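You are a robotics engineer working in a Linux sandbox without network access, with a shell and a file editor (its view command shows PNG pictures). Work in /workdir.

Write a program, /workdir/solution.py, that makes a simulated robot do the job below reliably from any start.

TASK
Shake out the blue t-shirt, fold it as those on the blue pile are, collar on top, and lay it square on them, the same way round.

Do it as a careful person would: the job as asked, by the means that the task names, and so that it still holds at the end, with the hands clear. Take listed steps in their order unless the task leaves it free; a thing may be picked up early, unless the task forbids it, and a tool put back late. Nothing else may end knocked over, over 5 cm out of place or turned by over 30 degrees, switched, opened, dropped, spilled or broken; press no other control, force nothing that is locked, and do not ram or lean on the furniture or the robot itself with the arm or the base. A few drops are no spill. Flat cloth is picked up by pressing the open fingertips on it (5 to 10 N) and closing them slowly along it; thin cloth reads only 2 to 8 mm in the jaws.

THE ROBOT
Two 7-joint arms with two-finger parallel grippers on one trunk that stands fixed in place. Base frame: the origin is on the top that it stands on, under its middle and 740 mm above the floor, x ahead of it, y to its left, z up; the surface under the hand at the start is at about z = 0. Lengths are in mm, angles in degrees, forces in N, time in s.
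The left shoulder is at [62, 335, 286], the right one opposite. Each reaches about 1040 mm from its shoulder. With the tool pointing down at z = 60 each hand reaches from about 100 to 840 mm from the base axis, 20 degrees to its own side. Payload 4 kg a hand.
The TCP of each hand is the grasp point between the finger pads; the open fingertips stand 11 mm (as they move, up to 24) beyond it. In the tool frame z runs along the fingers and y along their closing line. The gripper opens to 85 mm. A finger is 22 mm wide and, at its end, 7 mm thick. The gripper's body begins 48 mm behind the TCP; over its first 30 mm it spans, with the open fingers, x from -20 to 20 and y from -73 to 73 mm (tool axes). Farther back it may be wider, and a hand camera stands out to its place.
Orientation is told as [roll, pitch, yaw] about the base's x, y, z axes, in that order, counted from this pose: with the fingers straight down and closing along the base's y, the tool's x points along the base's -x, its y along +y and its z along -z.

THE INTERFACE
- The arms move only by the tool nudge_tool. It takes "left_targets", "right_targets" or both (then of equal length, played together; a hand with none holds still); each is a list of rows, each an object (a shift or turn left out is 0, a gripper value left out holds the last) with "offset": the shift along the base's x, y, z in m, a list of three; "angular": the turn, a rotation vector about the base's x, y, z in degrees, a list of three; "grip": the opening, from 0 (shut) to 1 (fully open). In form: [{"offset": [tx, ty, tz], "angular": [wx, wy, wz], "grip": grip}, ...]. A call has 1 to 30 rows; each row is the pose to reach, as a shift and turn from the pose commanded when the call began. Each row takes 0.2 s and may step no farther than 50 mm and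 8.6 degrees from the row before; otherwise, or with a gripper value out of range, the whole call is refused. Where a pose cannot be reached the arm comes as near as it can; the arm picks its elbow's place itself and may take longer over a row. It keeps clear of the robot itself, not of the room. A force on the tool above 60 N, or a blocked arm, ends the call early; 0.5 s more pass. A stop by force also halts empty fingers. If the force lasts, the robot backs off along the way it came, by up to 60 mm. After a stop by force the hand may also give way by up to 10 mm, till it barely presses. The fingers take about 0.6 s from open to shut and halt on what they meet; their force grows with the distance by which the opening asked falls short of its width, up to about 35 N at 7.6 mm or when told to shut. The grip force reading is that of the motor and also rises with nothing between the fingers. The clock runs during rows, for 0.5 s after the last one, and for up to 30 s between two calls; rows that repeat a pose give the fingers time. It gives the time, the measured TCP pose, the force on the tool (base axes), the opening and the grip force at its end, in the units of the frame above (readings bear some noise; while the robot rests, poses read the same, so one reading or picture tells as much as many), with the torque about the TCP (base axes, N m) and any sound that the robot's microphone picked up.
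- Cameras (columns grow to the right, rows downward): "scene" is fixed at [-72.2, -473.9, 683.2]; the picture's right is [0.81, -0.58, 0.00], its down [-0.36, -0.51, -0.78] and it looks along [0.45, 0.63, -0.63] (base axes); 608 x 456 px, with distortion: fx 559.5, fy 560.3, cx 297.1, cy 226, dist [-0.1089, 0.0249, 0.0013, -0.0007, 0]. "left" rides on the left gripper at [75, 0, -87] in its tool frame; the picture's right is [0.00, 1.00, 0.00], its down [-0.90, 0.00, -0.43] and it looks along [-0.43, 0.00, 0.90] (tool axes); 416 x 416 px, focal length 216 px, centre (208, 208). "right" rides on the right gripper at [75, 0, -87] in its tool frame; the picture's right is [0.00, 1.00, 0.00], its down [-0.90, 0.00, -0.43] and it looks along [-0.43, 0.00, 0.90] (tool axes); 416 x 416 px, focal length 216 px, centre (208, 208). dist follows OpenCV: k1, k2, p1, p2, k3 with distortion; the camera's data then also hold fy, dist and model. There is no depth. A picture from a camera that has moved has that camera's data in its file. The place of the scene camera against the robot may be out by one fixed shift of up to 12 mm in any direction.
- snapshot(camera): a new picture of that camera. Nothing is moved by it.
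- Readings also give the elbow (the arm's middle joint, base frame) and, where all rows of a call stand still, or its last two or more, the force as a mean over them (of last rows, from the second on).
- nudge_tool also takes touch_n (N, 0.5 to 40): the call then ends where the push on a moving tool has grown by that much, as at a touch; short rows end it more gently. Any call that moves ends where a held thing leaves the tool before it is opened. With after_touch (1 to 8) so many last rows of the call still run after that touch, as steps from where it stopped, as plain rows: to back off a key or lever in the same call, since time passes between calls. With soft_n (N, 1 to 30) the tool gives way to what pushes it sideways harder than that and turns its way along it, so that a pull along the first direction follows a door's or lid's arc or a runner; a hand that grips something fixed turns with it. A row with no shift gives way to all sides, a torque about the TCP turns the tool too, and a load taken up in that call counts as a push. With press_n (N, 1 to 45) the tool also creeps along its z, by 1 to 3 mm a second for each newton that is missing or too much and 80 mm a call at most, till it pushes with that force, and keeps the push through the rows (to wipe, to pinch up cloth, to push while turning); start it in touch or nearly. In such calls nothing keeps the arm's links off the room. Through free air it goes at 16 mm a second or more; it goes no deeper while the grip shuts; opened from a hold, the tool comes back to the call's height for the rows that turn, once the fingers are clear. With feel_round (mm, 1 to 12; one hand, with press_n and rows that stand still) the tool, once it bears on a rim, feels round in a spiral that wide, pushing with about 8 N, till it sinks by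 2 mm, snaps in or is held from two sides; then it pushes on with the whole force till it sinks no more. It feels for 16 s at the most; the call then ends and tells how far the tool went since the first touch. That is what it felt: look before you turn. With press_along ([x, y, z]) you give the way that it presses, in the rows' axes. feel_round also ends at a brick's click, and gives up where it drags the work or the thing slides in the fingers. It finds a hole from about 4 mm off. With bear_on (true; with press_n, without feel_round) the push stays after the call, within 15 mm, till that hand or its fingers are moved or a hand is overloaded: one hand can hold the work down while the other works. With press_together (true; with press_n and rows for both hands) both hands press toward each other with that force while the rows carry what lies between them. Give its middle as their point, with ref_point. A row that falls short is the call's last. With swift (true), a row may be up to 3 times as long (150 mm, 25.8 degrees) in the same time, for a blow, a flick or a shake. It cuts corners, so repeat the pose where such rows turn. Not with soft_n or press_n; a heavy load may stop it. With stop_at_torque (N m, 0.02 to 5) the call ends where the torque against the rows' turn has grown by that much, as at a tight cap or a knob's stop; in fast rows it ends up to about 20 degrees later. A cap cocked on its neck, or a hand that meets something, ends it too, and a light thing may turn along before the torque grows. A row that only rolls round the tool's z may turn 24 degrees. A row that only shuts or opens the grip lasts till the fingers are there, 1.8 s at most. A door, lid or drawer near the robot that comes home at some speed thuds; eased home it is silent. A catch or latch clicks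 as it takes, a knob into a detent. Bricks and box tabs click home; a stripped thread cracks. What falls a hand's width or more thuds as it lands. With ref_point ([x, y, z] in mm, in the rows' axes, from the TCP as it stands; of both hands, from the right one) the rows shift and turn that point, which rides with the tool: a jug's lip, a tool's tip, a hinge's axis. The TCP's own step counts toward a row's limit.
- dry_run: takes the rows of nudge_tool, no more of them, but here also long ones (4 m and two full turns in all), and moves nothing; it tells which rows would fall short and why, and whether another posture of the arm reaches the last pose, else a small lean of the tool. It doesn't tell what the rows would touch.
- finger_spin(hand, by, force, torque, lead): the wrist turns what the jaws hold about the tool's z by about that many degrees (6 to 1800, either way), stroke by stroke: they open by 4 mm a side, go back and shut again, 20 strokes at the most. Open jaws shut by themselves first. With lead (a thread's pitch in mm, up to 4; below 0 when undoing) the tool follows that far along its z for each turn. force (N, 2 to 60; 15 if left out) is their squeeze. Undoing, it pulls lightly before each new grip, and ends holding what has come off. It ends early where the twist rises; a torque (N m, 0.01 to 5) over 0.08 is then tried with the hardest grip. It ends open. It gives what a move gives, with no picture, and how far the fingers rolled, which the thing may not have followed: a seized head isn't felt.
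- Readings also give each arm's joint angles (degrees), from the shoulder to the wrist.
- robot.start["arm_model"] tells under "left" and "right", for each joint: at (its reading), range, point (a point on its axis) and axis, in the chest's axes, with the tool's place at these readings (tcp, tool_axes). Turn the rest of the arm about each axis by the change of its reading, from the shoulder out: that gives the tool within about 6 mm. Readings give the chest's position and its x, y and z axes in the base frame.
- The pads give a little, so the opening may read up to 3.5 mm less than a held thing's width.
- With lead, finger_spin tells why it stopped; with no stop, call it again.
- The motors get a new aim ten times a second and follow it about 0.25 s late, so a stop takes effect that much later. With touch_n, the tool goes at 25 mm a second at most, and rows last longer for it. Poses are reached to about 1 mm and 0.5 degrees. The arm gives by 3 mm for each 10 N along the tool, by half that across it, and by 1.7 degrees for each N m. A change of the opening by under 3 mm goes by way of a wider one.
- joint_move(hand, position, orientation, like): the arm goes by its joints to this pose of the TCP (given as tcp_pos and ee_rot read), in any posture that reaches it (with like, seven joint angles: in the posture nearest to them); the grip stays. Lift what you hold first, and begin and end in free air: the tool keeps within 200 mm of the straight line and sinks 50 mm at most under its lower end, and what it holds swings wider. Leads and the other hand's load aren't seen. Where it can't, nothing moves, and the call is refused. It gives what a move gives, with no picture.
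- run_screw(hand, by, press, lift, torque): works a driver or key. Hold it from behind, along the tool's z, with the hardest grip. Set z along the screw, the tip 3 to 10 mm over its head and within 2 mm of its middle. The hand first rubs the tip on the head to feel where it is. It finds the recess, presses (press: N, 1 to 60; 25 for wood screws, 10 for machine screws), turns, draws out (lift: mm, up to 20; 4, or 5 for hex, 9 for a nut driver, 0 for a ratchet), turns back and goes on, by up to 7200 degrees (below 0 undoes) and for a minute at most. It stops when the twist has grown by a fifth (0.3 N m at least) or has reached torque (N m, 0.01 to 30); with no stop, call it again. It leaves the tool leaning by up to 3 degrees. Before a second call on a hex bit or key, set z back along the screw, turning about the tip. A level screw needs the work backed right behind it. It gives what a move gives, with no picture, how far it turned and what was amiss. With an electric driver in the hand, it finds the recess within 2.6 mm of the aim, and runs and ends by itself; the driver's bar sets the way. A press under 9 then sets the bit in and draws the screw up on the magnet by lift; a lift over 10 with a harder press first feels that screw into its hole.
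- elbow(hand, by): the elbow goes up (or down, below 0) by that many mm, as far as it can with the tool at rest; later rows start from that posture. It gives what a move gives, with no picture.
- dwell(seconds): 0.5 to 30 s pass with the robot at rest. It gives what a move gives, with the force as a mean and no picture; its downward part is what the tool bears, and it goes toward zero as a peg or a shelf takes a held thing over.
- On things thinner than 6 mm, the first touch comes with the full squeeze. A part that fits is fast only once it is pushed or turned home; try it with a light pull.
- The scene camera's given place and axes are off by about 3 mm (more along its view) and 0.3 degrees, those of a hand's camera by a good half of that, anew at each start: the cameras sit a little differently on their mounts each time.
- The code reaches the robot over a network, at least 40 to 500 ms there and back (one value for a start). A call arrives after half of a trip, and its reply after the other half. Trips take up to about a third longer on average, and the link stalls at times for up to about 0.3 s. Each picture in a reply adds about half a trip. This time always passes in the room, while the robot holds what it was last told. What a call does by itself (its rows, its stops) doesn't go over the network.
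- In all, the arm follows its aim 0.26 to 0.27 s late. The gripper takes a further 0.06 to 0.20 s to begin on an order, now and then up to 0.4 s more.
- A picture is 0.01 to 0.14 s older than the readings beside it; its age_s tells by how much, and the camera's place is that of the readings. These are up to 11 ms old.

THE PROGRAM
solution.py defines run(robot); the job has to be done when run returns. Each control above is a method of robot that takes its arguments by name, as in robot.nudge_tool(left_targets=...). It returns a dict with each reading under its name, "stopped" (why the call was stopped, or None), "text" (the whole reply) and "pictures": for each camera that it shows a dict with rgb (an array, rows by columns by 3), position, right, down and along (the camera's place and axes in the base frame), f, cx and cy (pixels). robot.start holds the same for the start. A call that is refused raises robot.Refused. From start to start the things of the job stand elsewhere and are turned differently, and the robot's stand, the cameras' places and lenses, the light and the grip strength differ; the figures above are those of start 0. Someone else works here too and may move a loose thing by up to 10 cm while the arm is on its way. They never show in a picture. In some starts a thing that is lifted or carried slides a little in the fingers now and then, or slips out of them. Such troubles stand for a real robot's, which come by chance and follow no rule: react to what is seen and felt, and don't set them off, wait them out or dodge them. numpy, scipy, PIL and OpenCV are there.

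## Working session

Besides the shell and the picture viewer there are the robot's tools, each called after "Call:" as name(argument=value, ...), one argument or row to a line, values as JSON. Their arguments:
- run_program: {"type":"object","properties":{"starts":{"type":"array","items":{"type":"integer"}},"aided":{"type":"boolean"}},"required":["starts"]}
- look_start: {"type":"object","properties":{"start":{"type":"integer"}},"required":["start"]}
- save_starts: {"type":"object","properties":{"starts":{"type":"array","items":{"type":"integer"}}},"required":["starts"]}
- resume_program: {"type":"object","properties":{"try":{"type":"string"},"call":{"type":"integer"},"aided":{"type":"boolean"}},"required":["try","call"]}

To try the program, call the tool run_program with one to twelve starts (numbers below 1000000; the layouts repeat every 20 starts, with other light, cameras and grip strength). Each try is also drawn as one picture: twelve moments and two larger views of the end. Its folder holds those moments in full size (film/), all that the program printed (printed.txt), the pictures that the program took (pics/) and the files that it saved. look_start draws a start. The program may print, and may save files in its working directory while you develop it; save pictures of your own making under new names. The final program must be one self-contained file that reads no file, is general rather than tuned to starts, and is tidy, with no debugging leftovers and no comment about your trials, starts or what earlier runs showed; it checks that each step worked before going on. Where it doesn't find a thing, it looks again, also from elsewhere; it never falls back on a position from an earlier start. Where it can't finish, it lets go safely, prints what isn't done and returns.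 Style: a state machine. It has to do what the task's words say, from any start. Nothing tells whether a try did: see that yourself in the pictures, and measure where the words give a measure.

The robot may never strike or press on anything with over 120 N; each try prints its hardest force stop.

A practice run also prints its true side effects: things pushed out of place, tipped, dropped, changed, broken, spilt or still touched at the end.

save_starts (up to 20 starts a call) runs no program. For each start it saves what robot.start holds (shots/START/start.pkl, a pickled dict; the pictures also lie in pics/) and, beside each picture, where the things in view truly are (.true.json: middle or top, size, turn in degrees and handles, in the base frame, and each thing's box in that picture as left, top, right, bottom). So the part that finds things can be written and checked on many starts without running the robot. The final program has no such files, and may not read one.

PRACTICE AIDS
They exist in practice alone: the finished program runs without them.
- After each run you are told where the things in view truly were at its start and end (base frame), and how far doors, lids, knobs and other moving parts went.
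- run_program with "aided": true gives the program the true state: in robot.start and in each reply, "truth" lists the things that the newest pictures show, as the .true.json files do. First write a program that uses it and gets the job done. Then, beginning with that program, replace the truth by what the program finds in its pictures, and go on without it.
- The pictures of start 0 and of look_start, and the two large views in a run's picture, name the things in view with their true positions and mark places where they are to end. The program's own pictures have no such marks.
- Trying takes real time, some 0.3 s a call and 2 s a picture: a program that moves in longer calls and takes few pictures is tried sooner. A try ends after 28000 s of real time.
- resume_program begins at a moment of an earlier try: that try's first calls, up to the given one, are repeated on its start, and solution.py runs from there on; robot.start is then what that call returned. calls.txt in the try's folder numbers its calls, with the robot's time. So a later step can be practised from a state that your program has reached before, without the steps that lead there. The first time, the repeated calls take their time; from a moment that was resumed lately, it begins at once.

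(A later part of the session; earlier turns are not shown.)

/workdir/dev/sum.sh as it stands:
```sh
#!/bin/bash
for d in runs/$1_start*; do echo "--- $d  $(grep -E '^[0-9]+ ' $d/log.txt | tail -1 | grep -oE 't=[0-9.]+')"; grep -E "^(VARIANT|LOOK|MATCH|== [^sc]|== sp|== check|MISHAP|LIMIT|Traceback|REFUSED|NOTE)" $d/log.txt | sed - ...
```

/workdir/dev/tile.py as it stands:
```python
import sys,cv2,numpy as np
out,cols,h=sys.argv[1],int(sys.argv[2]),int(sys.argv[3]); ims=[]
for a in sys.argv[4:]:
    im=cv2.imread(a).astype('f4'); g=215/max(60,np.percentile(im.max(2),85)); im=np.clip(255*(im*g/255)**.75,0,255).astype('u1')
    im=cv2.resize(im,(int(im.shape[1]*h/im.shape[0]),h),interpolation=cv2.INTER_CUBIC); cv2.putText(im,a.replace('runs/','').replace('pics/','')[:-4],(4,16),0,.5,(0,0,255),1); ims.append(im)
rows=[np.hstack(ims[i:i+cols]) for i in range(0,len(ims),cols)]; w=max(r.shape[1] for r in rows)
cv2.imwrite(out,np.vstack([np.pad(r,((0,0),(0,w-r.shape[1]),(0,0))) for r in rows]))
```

```bash
cd /workdir; dev/sum.sh 017
```

```text
--- runs/017_start81  t=330.8
VARIANT 81 Tue Dec 22 12:12:51 2026|→prepare
L1 c 3 a 22988.0|MATCH 81 30.1 short 107.8 [ -3. 181.] -30.8|→pick_up|→hang_and_drag|→take_tail
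L2 c 10 a 57508.0|→hang_and_drag|→take_tail
L3 c 19 a 79120.0|→spread
L4 c 31 a 99052.0|MATCH 81 13.7 short 16.0 [505. 390.] -100.5|MATCH 81 12.8 short 38.1 [340. 252.] -35.0|MATCH 35 1.7 short 0.5 [343. 254.] -35.1|→lay_out shoulders 90
L5 c 43 a 123744.0|MATCH 81 8.1 short 8.6 [124.  87.] -2.8|MATCH 81 6.8 short 4.6 [128.  86.] -2.8|→lay_out hem 90
L6 c 55 a 128520.0|MATCH 81 5.1 short 4.9 [124.  94.] 0.0|MATCH 81 4.9 short 2.0 [125.  93.] 0.2|→lay_out shoulders 90
L7 c 67 a 130540.0|MATCH 81 4.2 short 4.2 [116.  86.] 2.9|MATCH 81 5.2 short 2.1 [120.  91.] 1.8|→lay_out hem 90
L8 c 79 a 131884.0|MATCH 81 3.3 short 2.9 [116.  92.] -2.1|→fold_side|→review
L9 c 86 a 99120.0|MATCH 75 3.4 short 3.3 [118.  88.] -1.4|→fold_side|→review
L10 c 95 a 65204.0|MATCH 69 4.6 short 4.2 [120.  86.] -0.6|→fold_in_half|→review
L11 c 106 a 33644.0|MATCH 69 3.8 short 3.7 [114.  81.] 1.8|→place|→check
L12 c 122 CHECK [([14.0, 4.0], -2.2)] over 7 None|
--- runs/017_start83  t=324.0
VARIANT 83 Tue Dec 22 12:12:28 2026|→prepare
L1 c 5 a 19768.0|MATCH 81 31.1 short 119.3 [ 2. 98.] -45.5|→pick_up|→hang_and_drag|→take_tail
L2 c 12 a 44908.0|→hang_and_drag|→take_tail
L3 c 21 a 46684.0|→spread
L4 c 33 a 75556.0|MATCH 81 17.9 short 37.7 [623. 279.] -113.6|MATCH 81 16.9 short 45.3 [427. -75.] 54.0|MATCH 35 4.5 short 0.7 [413. 174.] -34.5|→take_corners|→spread
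L5 c 47 a 95884.0|MATCH 81 14.2 short 20.8 [199. 126.] -6.9|MATCH 81 12.0 short 12.7 [178.  77.] 1.4|MATCH 35 1.9 short 0.3 [336. 219.] -67.0|→lay_out shoulders 90
L6 c 59 a 130100.0|MATCH 81 4.1 short 3.2 [116.  32.] 2.6|MATCH 81 6.3 short 2.5 [118.  32.] 2.6|→lay_out hem 90
L7 c 71 a 130448.0|MATCH 81 3.3 short 2.7 [113.  25.] -0.0|→fold_side|→review
L8 c 80 a 98060.0|MATCH 75 4.2 short 4.0 [112.  22.] 0.0|→fold_side|→review
L9 c 87 a 64896.0|MATCH 69 4.8 short 4.7 [115.  24.] -0.1|→fold_in_half|→review
L10 c 100 a 33476.0|MATCH 69 4.0 short 4.0 [111.  21.] 1.7|→place|→check
L11 c 114 CHECK [([11.0, -2.0], -0.2)] over 4 None|
--- runs/017_start86  t=555.3
VARIANT 86 Tue Dec 22 12:12:50 2026|→prepare
L1 c 3 a 22500.0|MATCH 81 30.2 short 119.3 [ 31. 163.] -44.3|→pick_up|→hang_and_drag|→take_tail
L2 c 10 a 51092.0|→hang_and_drag|→take_tail
L3 c 19 a 60520.0|→spread
L4 c 31 a 72852.0|MATCH 81 19.1 short 35.2 [594. 341.] -112.3|MATCH 81 17.7 short 31.0 [601. 326.] -114.9|MATCH 35 5.3 short 2.3 [403.   3.] 63.9|→take_corners|→spread
L5 c 43 a 95388.0|MATCH 81 13.7 short 25.4 [194. 218.] -12.6|MATCH 81 10.5 short 13.8 [191. 158.] -2.2|MATCH 35 2.7 short 1.8 [473. 312.] -92.7|→lay_out shoulders 0
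L6 c 55 a 105684.0|MATCH 81 12.0 short 17.2 [338. 293.] -81.4|MATCH 81 10.4 short 11.9 [350. 288.] -83.5|→lay_out hem 90
L7 c 68 a 105988.0|MATCH 81 12.5 short 16.8 [154.  92.] 3.7|MATCH 81 9.5 short 10.0 [151.  95.] 2.6|→lay_out shoulders 90|MISHAP in lay_out stopped in row 4 (left hand): the held thing left the tool|→recover|→prepare
L8 c 80 a 99828.0|MATCH 81 13.8 short 23.7 [161. 103.] -4.1|MATCH 81 12.8 short 15.4 [159.  81.] 1.7|MATCH 35 3.7 short 1.4 [179.  43.] 16.0|→pick_up|→hang_and_drag|→take_tail
L9 c 87 a 45760.0|→hang_and_drag|→take_tail
L10 c 96 a 49248.0|→spread
L11 c 108 a 103408.0|MATCH 81 12.3 short 24.7 [424. -79.] 91.3|MATCH 81 10.4 short 14.3 [430. -34.] 92.7|MATCH 35 4.8 short 1.3 [403. 301.] -93.6|→lay_out hem 0
L12 c 123 a 130112.0|MATCH 81 2.4 short 2.3 [ 358. -110.] 88.9|MATCH 81 4.0 short 1.0 [ 360. -108.] 89.3|→lay_out shoulders 90
L13 c 136 a 120844.0|MATCH 81 8.4 short 10.7 [111.  98.] -1.0|MATCH 81 8.8 short 7.9 [116.  98.] -1.1|→lay_out hem 90
L14 c 148 a 123544.0|MATCH 81 6.3 short 7.1 [127.  72.] 1.0|MATCH 81 4.1 short 2.6 [129.  72.] 0.9|→lay_out shoulders 90
L15 c 160 a 131564.0|MATCH 81 3.5 short 3.0 [120.  81.] 1.4|MATCH 81 4.4 short 1.0 [122.  81.] 1.5|→lay_out hem 90
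L16 c 172 a 133368.0|MATCH 81 3.4 short 2.7 [115.  85.] -0.1|→fold_side|→review
L17 c 179 a 99496.0|MATCH 75 3.6 short 3.4 [118.  79.] 0.2|→fold_side|→review
L18 c 190 a 68700.0|MATCH 69 2.5 short 2.2 [120.  88.] -1.8|→fold_in_half|LIMIT|
--- runs/017_start87  t=478.2
VARIANT 87 Tue Dec 22 12:12:29 2026|→prepare
L1 c 5 a 23084.0|MATCH 81 30.1 short 107.8 [ 76. -79.] 80.6|→pick_up|→hang_and_drag|→take_tail
L2 c 12 a 51628.0|→hang_and_drag|→take_tail
L3 c 21 a 57204.0|→spread
L4 c 33 a 67968.0|MATCH 81 20.4 short 39.0 [417. 332.] -87.7|MATCH 81 18.6 short 48.2 [358. -46.] 58.9|MATCH 35 3.7 short 0.8 [355. -40.] 53.8|→lay_out shoulders 90
L5 c 45 a 97540.0|MATCH 81 14.7 short 32.5 [48. 57.] 15.8|MATCH 81 11.6 short 19.9 [84. 59.] 3.1|→pick_up|→hang_and_drag|→take_tail
L6 c 52 a 64076.0|→hang_and_drag|→take_tail
L7 c 61 a 55712.0|→spread
L8 c 73 a 85908.0|MATCH 81 17.0 short 27.6 [509. -74.] 118.2|MATCH 81 16.0 short 19.3 [470. -68.] 111.1|MATCH 35 2.7 short 0.5 [282.  18.] 40.7|→lay_out shoulders 90
L9 c 87 a 130584.0|MATCH 81 5.6 short 5.4 [63. 94.] -0.0|MATCH 81 6.0 short 2.7 [69. 93.] 0.1|→lay_out hem 0
L10 c 99 a 123884.0|MATCH 81 6.2 short 6.6 [247. -97.] 81.4|MATCH 81 4.6 short 1.9 [270. -91.] 85.6|→lay_out shoulders 90
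L11 c 112 a 130872.0|MATCH 81 4.4 short 4.2 [ 63. 108.] -4.1|MATCH 81 3.7 short 0.7 [ 66. 108.] -4.3|→lay_out hem 90
L12 c 124 a 133488.0|MATCH 81 2.1 short 1.3 [61. 70.] 1.8|→fold_side|→review
L13 c 135 a 101084.0|MATCH 75 2.2 short 1.5 [62. 68.] 2.0|→fold_side|→review
L14 c 142 a 67132.0|MATCH 69 3.3 short 2.9 [64. 70.] 2.9|→fold_in_half|→review
L15 c 156 a 35400.0|MATCH 69 2.5 short 2.0 [99. 71.] 3.6|→place|→check
L16 c 172 CHECK [([18.0, -9.0], -0.7)] over 11 None|
--- runs/017_start90  t=268.6
VARIANT 90 Tue Dec 22 12:12:28 2026|→prepare
L1 c 3 a 23716.0|MATCH 81 29.3 short 117.2 [-60. 176.] -43.0|→pick_up|→hang_and_drag|→take_tail
L2 c 10 a 58364.0|→hang_and_drag|→take_tail
L3 c 19 a 52804.0|→spread
L4 c 35 a 89276.0|MATCH 81 15.2 short 22.0 [461. 290.] -105.4|MATCH 81 14.5 short 17.2 [480. 290.] -109.3|MATCH 35 3.6 short 1.3 [321. 217.] -49.0|→lay_out shoulders 90
L5 c 47 a 130496.0|MATCH 81 7.1 short 6.8 [83. 39.] -0.2|MATCH 81 5.2 short 2.3 [90. 21.] 2.8|→lay_out hem 90
L6 c 59 a 133108.0|MATCH 81 2.2 short 1.5 [91. 34.] 0.3|→fold_side|→review
L7 c 66 a 99388.0|MATCH 75 1.9 short 1.5 [93. 30.] 0.7|→fold_side|→review
L8 c 73 a 68820.0|MATCH 69 2.6 short 2.2 [93. 33.] 0.1|→fold_in_half|→review
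L9 c 84 a 36672.0|MATCH 69 1.6 short 0.8 [99. 34.] 0.3|→place|→check
L10 c 100 CHECK [([22.0, 6.0], 1.9)] over 16 None|
--- runs/017_start93  t=338.3
VARIANT 93 Tue Dec 22 12:12:29 2026|→prepare
L1 c 3 a 19720.0|MATCH 81 30.4 short 111.4 [131. 329.] -96.9|→pick_up|→hang_and_drag|→take_tail
L2 c 10 a 55372.0|→hang_and_drag|→take_tail
L3 c 19 a 52540.0|→spread
L4 c 31 a 102556.0|MATCH 81 14.1 short 32.9 [321. 365.] -83.6|MATCH 81 12.5 short 15.3 [364. -63.] 93.7|MATCH 35 1.5 short 0.8 [264.  -3.] 52.4|→lay_out shoulders 180
L5 c 45 a 126992.0|MATCH 81 5.6 short 5.3 [ 308. -109.] 90.0|MATCH 81 6.5 short 3.1 [ 306. -105.] 90.1|→lay_out hem 90
L6 c 58 a 121248.0|MATCH 81 6.2 short 7.4 [81. 93.] -0.1|MATCH 81 2.5 short 1.7 [83. 97.] -1.1|→lay_out shoulders 90
L7 c 70 a 133984.0|MATCH 81 2.1 short 1.6 [53. 73.] 4.0|→fold_side|→review
L8 c 79 a 104420.0|MATCH 75 1.9 short 1.6 [53. 75.] 3.8|→fold_side|→review
L9 c 86 a 70304.0|MATCH 69 1.6 short 1.2 [55. 78.] 2.9|→fold_in_half|→review
L10 c 100 a 36080.0|MATCH 69 1.6 short 1.2 [99. 81.] 4.4|→place|→check
L11 c 114 CHECK [([10.0, -9.0], -3.1)] over 11 None|
```

View /workdir/runs/017_start87/film.png

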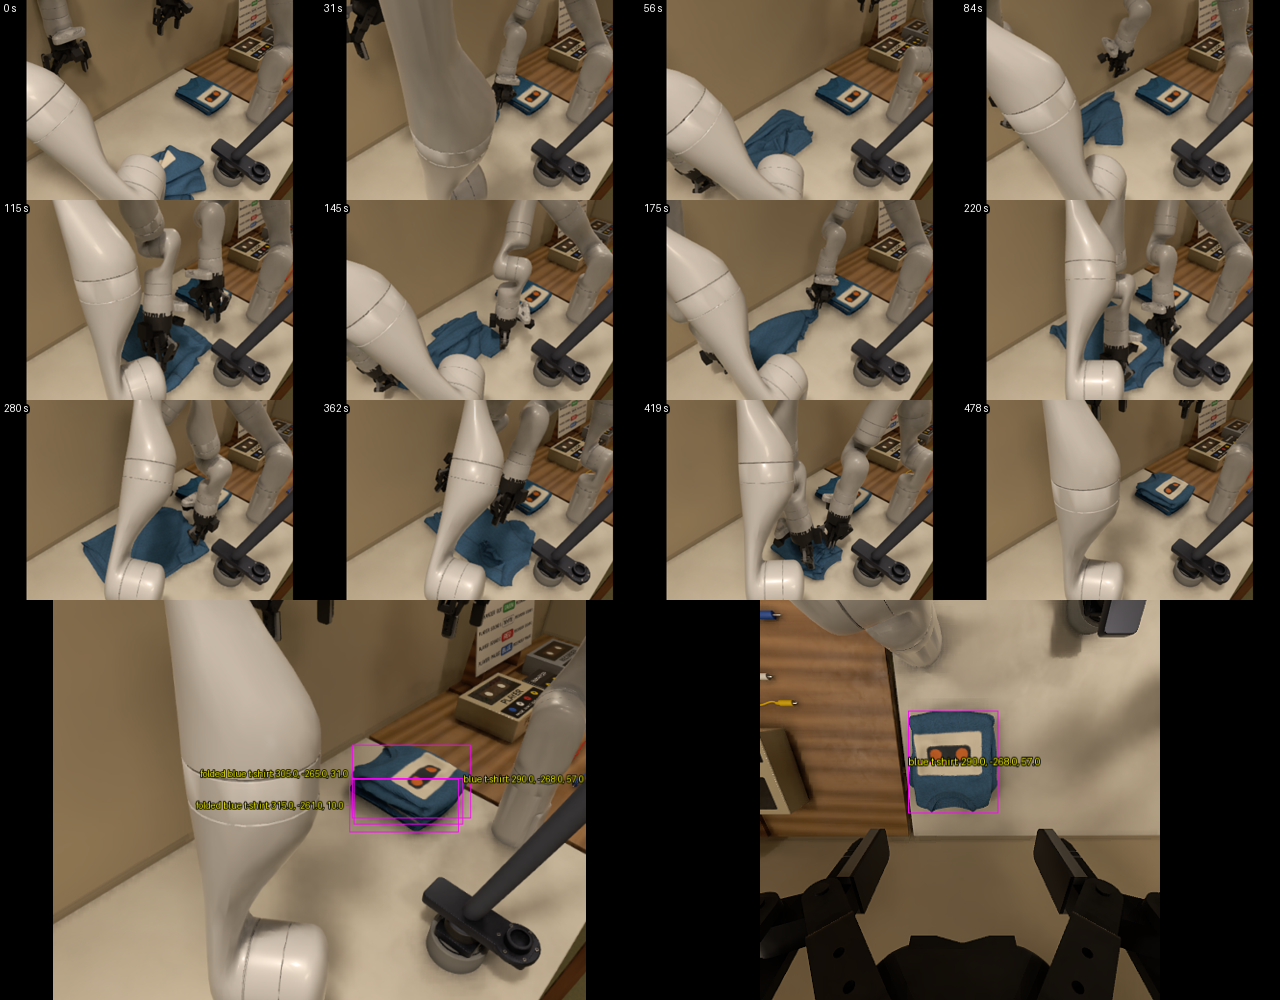

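View /workdir/runs/017_start90/film.png

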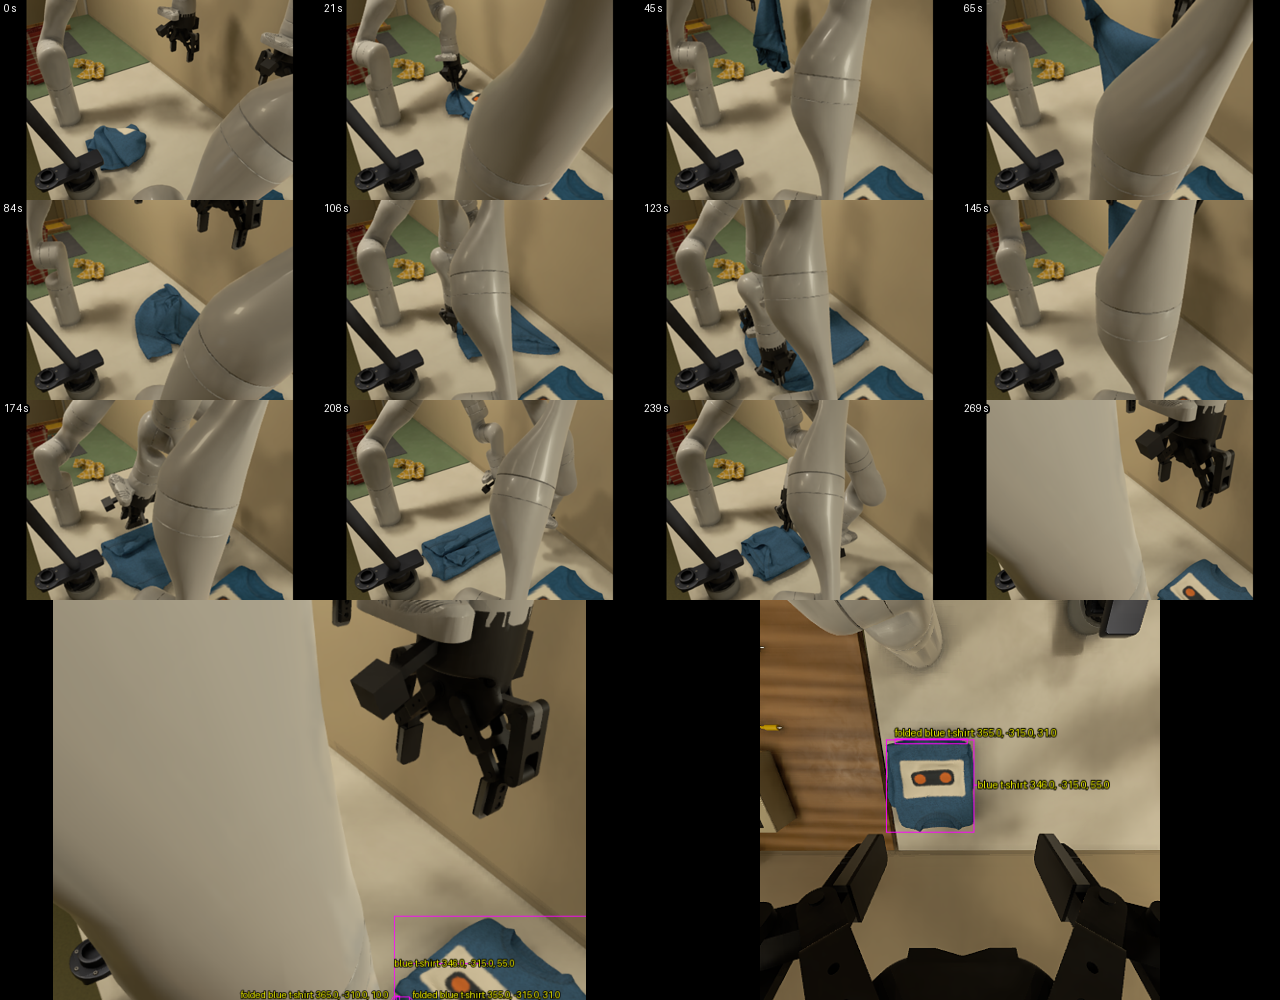

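```bash
cd /workdir; cat dev/near.py; ls runs/017_start87/film runs/017_start87/pics | head -80; python dev/near.py /tmp/a.png 3 017_start87:16:305:-265 017_start93:11:305:-265 017_start90:10:355:-315 017_start81:12:405:-265 017_start83:11:405:-365 017_start83:1:405:-365
```

```text
import sys,pickle,cv2,numpy as np
sys.path.insert(0,'dev'); from big import top
# near.py out cols run_start:k:x:y[:cam] ...  single-camera close top views
out,cols=sys.argv[1],int(sys.argv[2]); ims=[]
for a in sys.argv[3:]:
    d,k,x,y,*c=a.split(':'); x,y=int(x),int(y); L=pickle.load(open(f'runs/{d}/look{k}.pkl','rb'))
    P=L['pictures']; p=P[int(c[0])] if c else min(P,key=lambda p:abs(p['position'][1]-y))
    im=top([p],z=58 if L['done']=='placed' else 12,res=max(.6,340*cols/1960),x0=x-170,x1=x+170,y0=y-170,y1=y+170)
    cv2.putText(im,a,(4,16),0,.5,(0,0,255),1); ims.append(im)
rows=[np.hstack(ims[i:i+cols]) for i in range(0,len(ims),cols)]; w=rows[0].shape[1]
cv2.imwrite(out,np.vstack([np.pad(r,((0,0),(0,w-r.shape[1]),(0,0))) for r in rows]),[cv2.IMWRITE_JPEG_QUALITY,90])
runs/017_start87/film:
00_0s.png
01_31s.png
02_56s.png
03_84s.png
04_115s.png
05_145s.png
06_175s.png
07_220s.png
08_280s.png
09_362s.png
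10_419s.png
11_478s.png

runs/017_start87/pics:
000_left.json
000_left.png
000_right.json
000_right.png
000_scene.json
000_scene.png
002_left.json
002_left.png
003_right.json
003_right.png
016_left.json
016_left.png
029_right.json
029_right.png
044_left.json
044_left.png
045_right.json
045_right.png
060_left.json
060_left.png
061_right.json
061_right.png
071_right.json
071_right.png
083_left.json
083_left.png
097_left.json
097_left.png
098_right.json
098_right.png
111_left.json
111_left.png
112_right.json
112_right.png
128_left.json
128_left.png
129_right.json
129_right.png
143_left.json
143_left.png
144_right.json
144_right.png
157_left.json
157_left.png
158_right.json
158_right.png
167_left.json
167_left.png
168_right.json
168_right.png
177_left.json
177_left.png
178_right.json
178_right.png
184_scene.json
184_scene.png
186_scene.json
186_scene.png
190_left.json
190_left.png
191_right.json
191_right.png
198_scene.json
198_scene.png
200_scene.json
```

View /tmp/a.png

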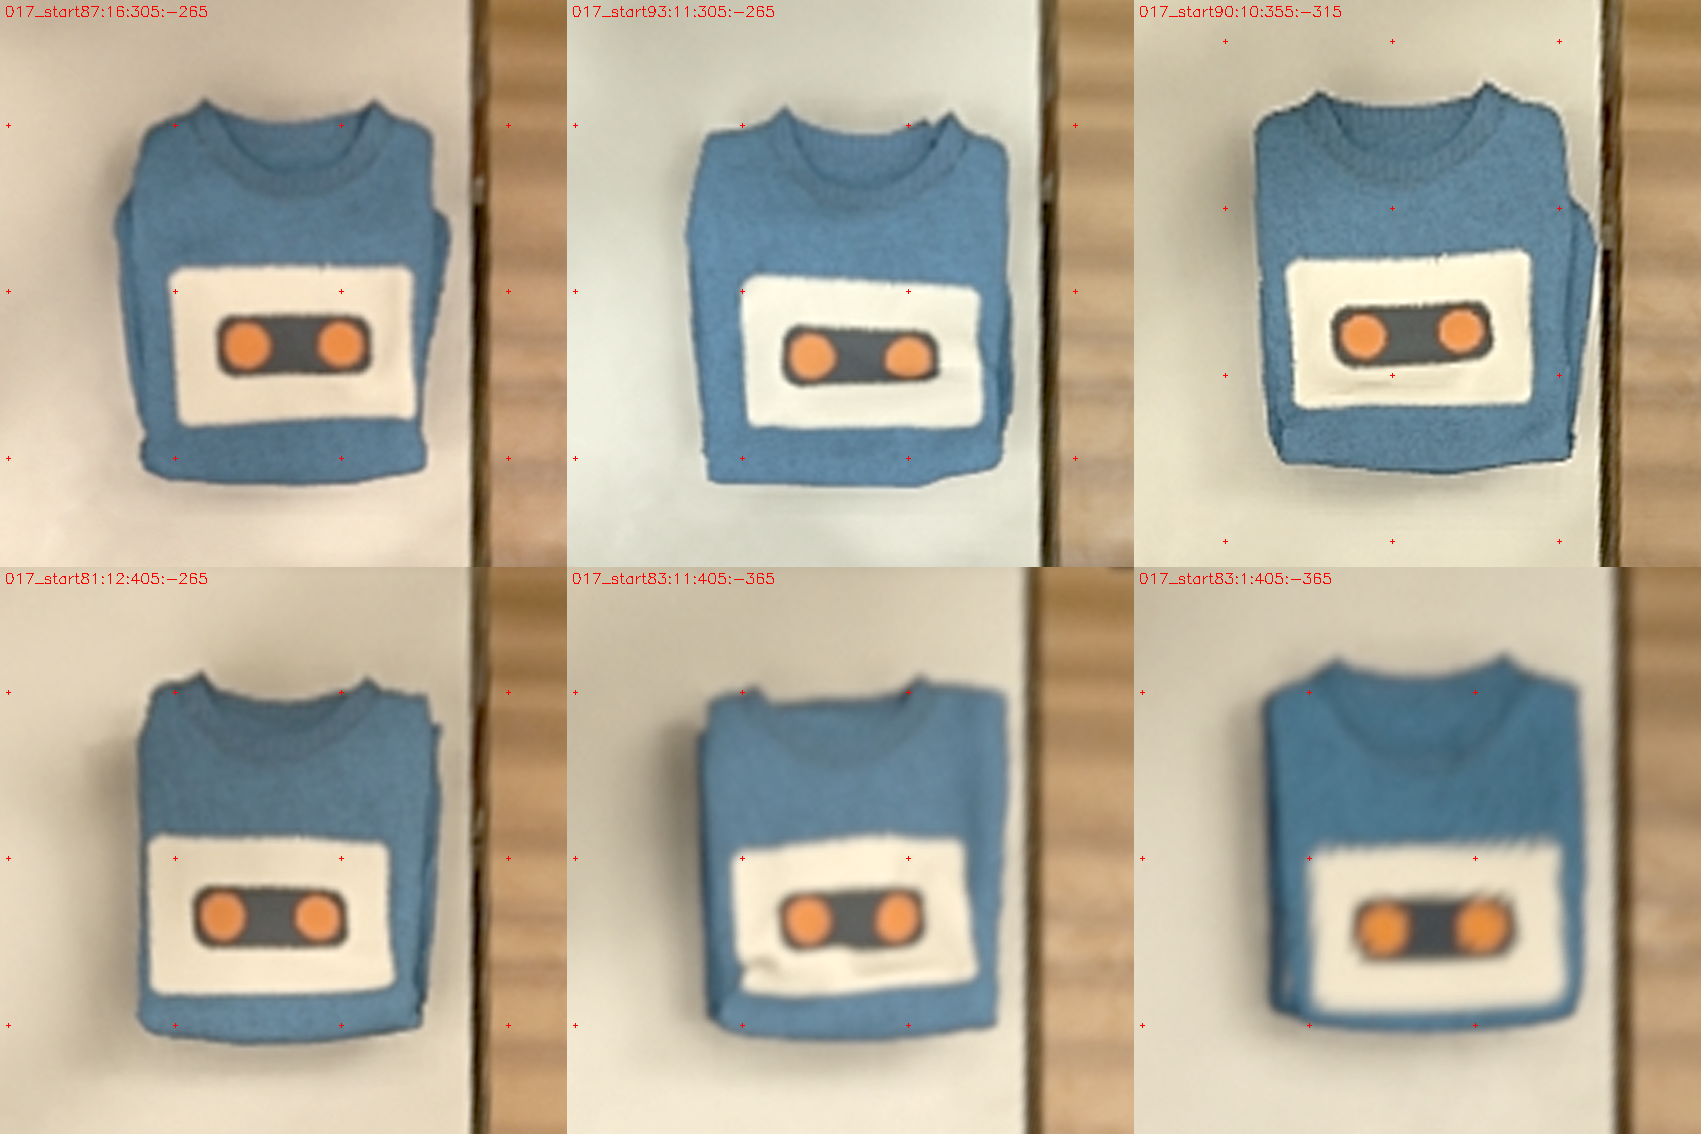

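```bash
cd /workdir; python dev/near.py /tmp/a.png 3 017_start87:15:210:70 017_start93:10:210:80 017_start90:9:210:34 017_start81:11:220:81 017_start83:10:220:21 017_start83:9:220:21; python dev/big.py /tmp/b.png 3 017_start87:14 017_start93:9 017_start90:8 017_start81:10 017_start83:9 017_start86:18
```

```text
(no output)
```

View /tmp/a.png

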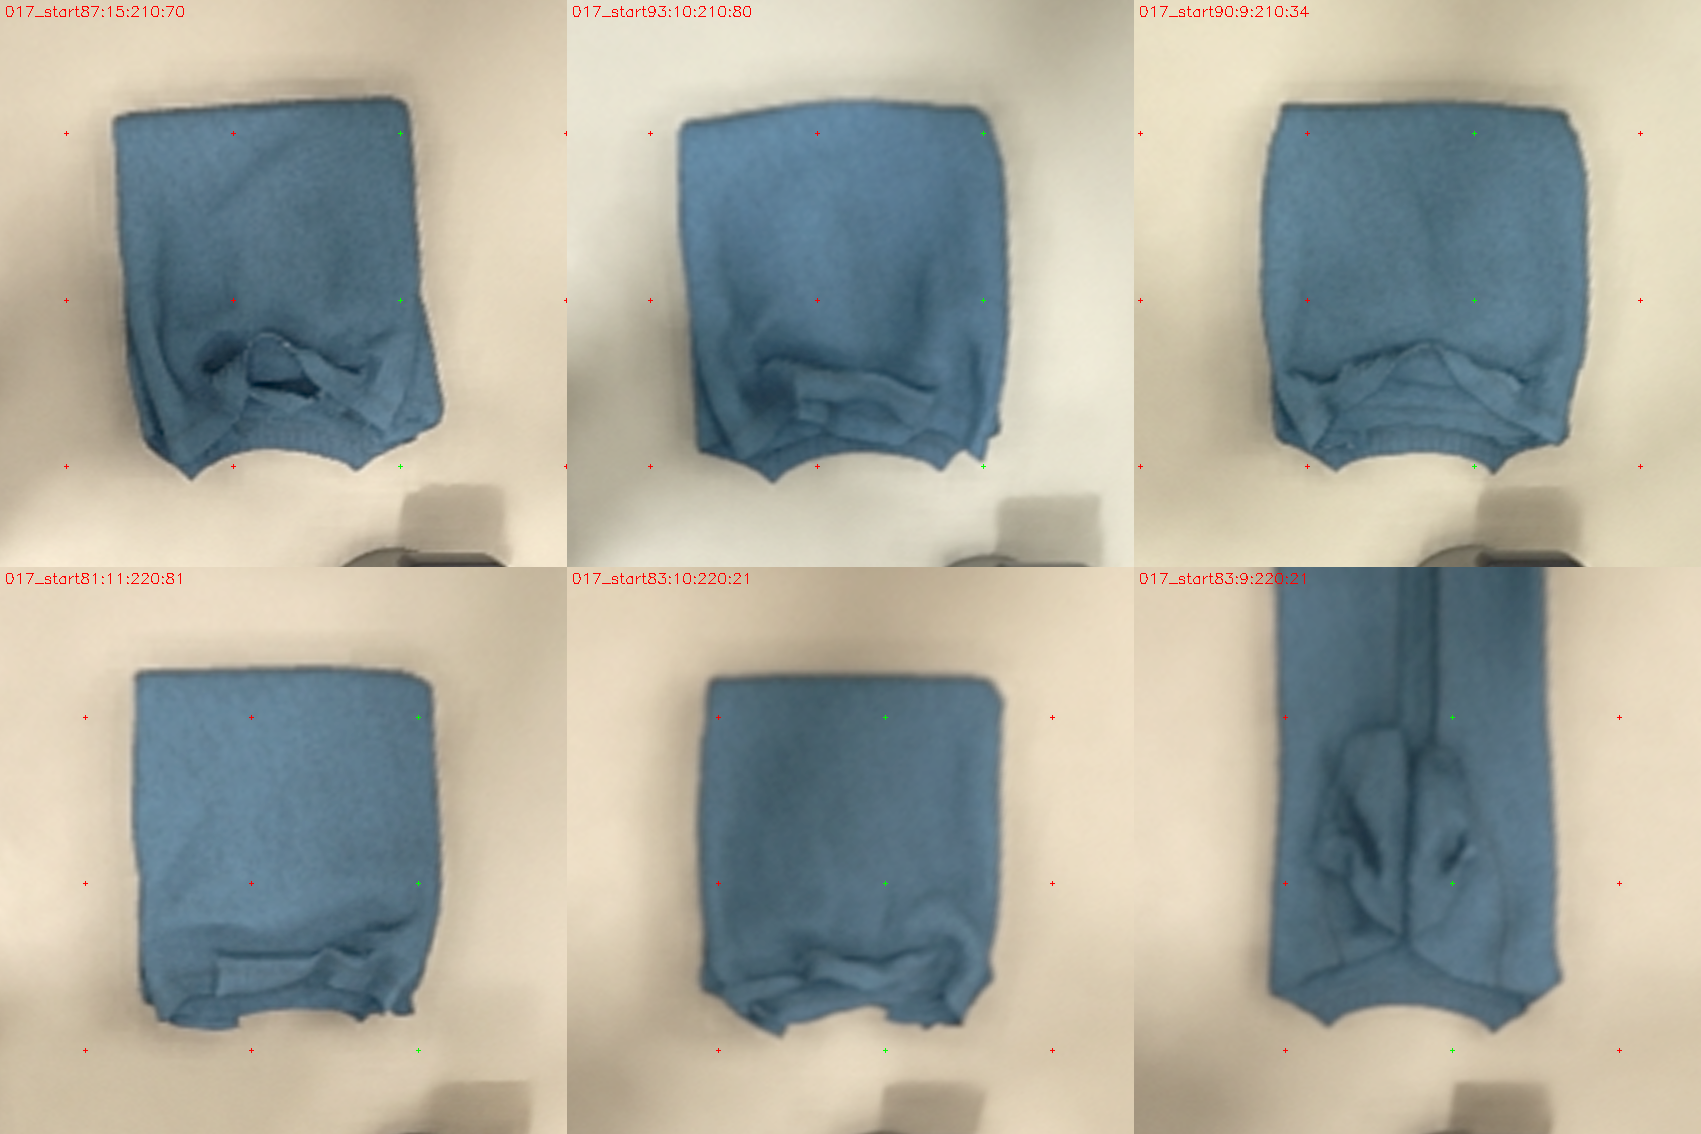

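View /tmp/b.png

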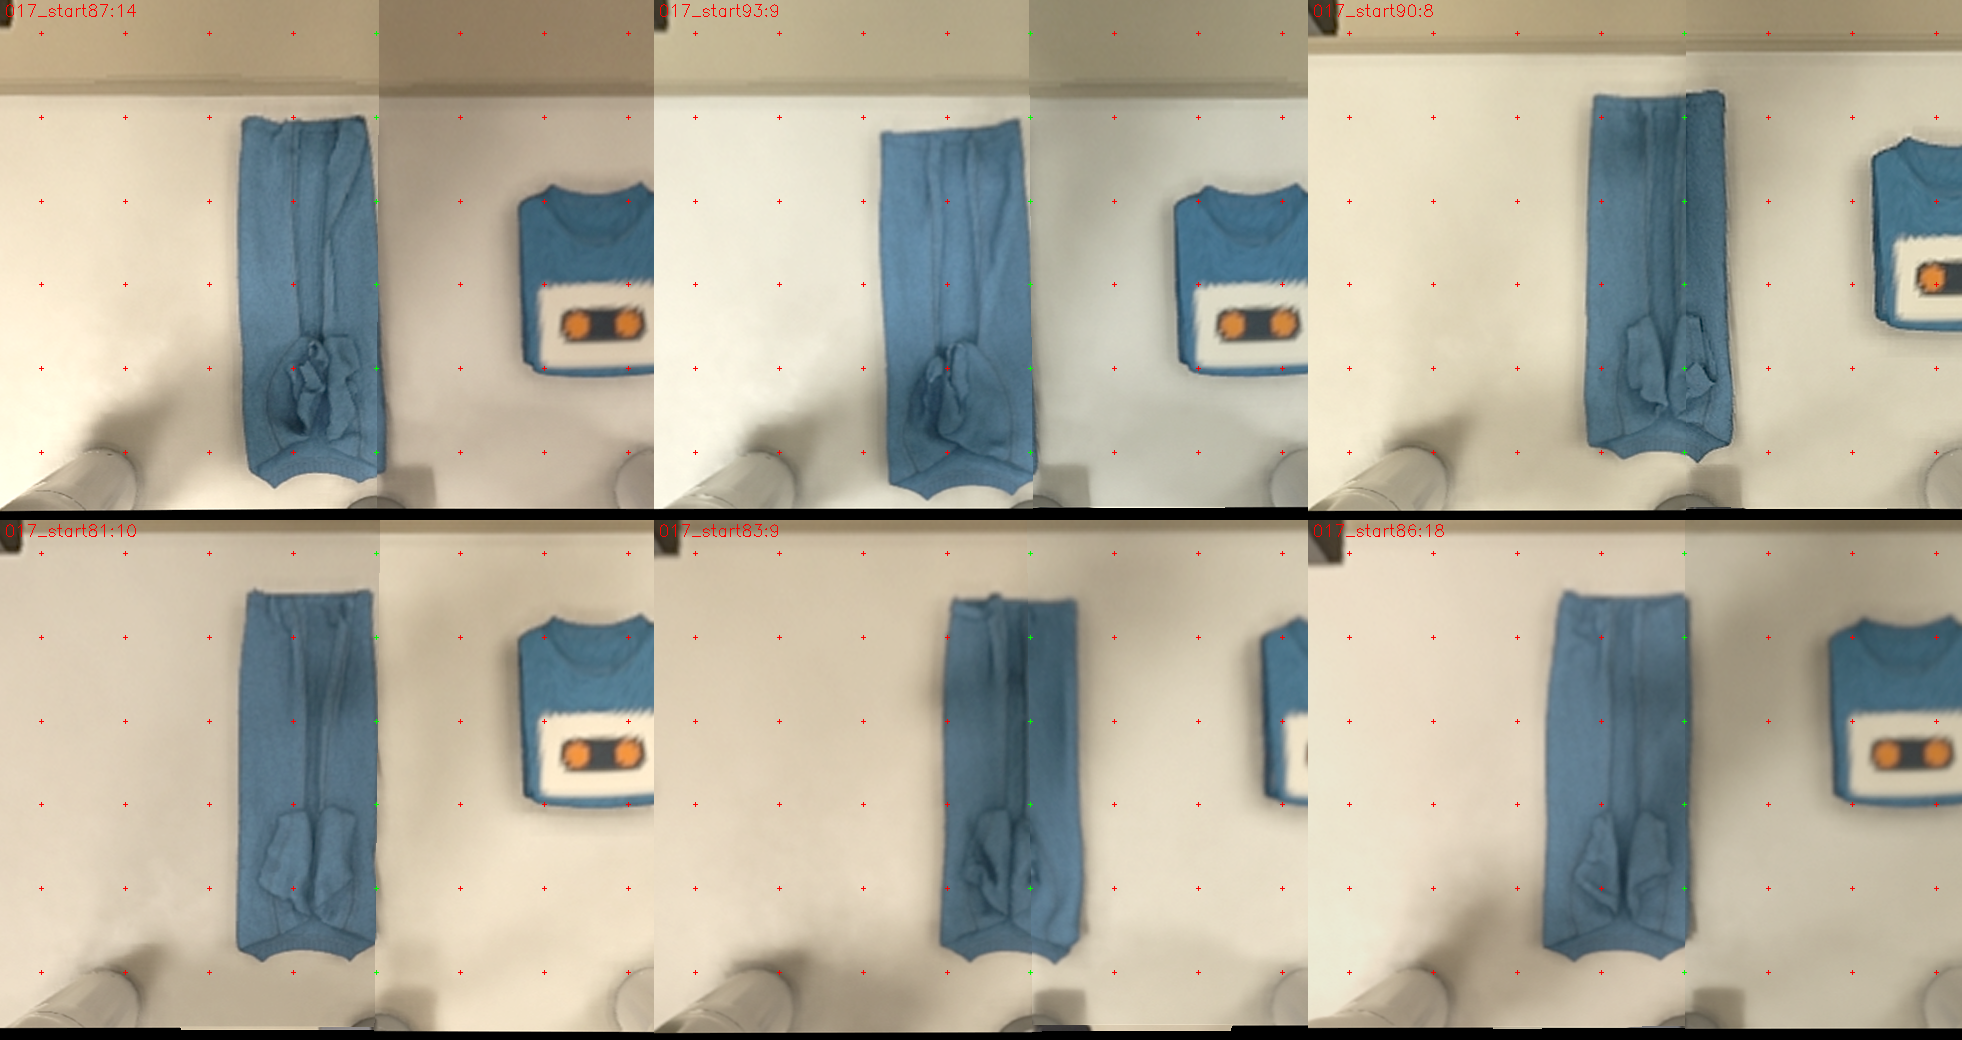

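```bash
cd /workdir; for k in 87 93 90 81 83; do ls runs/017_start$k/pics/*scene.png | tail -4 | tr '\n' ' '; echo; done; python dev/tile.py /tmp/a.png 4 380 $(for k in 87 93 90 81 83; do ls runs/017_start$k/pics/*scene.png | tail -3; ls runs/017_start$k/film/11*; done); grep -h "^LOOK 1 " runs/017*/log.txt
```

```text
runs/017_start87/pics/184_scene.png runs/017_start87/pics/186_scene.png runs/017_start87/pics/198_scene.png runs/017_start87/pics/200_scene.png 
runs/017_start93/pics/120_scene.png runs/017_start93/pics/122_scene.png runs/017_start93/pics/134_scene.png runs/017_start93/pics/136_scene.png 
runs/017_start90/pics/102_scene.png runs/017_start90/pics/104_scene.png runs/017_start90/pics/114_scene.png runs/017_start90/pics/116_scene.png 
runs/017_start81/pics/129_scene.png runs/017_start81/pics/131_scene.png runs/017_start81/pics/141_scene.png runs/017_start81/pics/143_scene.png 
runs/017_start83/pics/120_scene.png runs/017_start83/pics/122_scene.png runs/017_start83/pics/134_scene.png runs/017_start83/pics/136_scene.png 
LOOK 1 call 3 wall 626.0 pile (array([ 402., -262.]), 1.4) area 22988.0
LOOK 1 call 5 wall 626.0 pile (array([ 402., -364.]), 1.0) area 19768.0
LOOK 1 call 3 wall 624.0 pile (array([ 402., -263.]), 1.4) area 22500.0
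LOOK 1 call 5 wall 526.0 pile (array([ 300., -261.]), 1.8) area 23084.0
LOOK 1 call 3 wall 576.0 pile (array([ 353., -314.]), 1.7) area 23716.0
LOOK 1 call 3 wall 524.0 pile (array([ 301., -262.]), 1.9) area 19720.0
```

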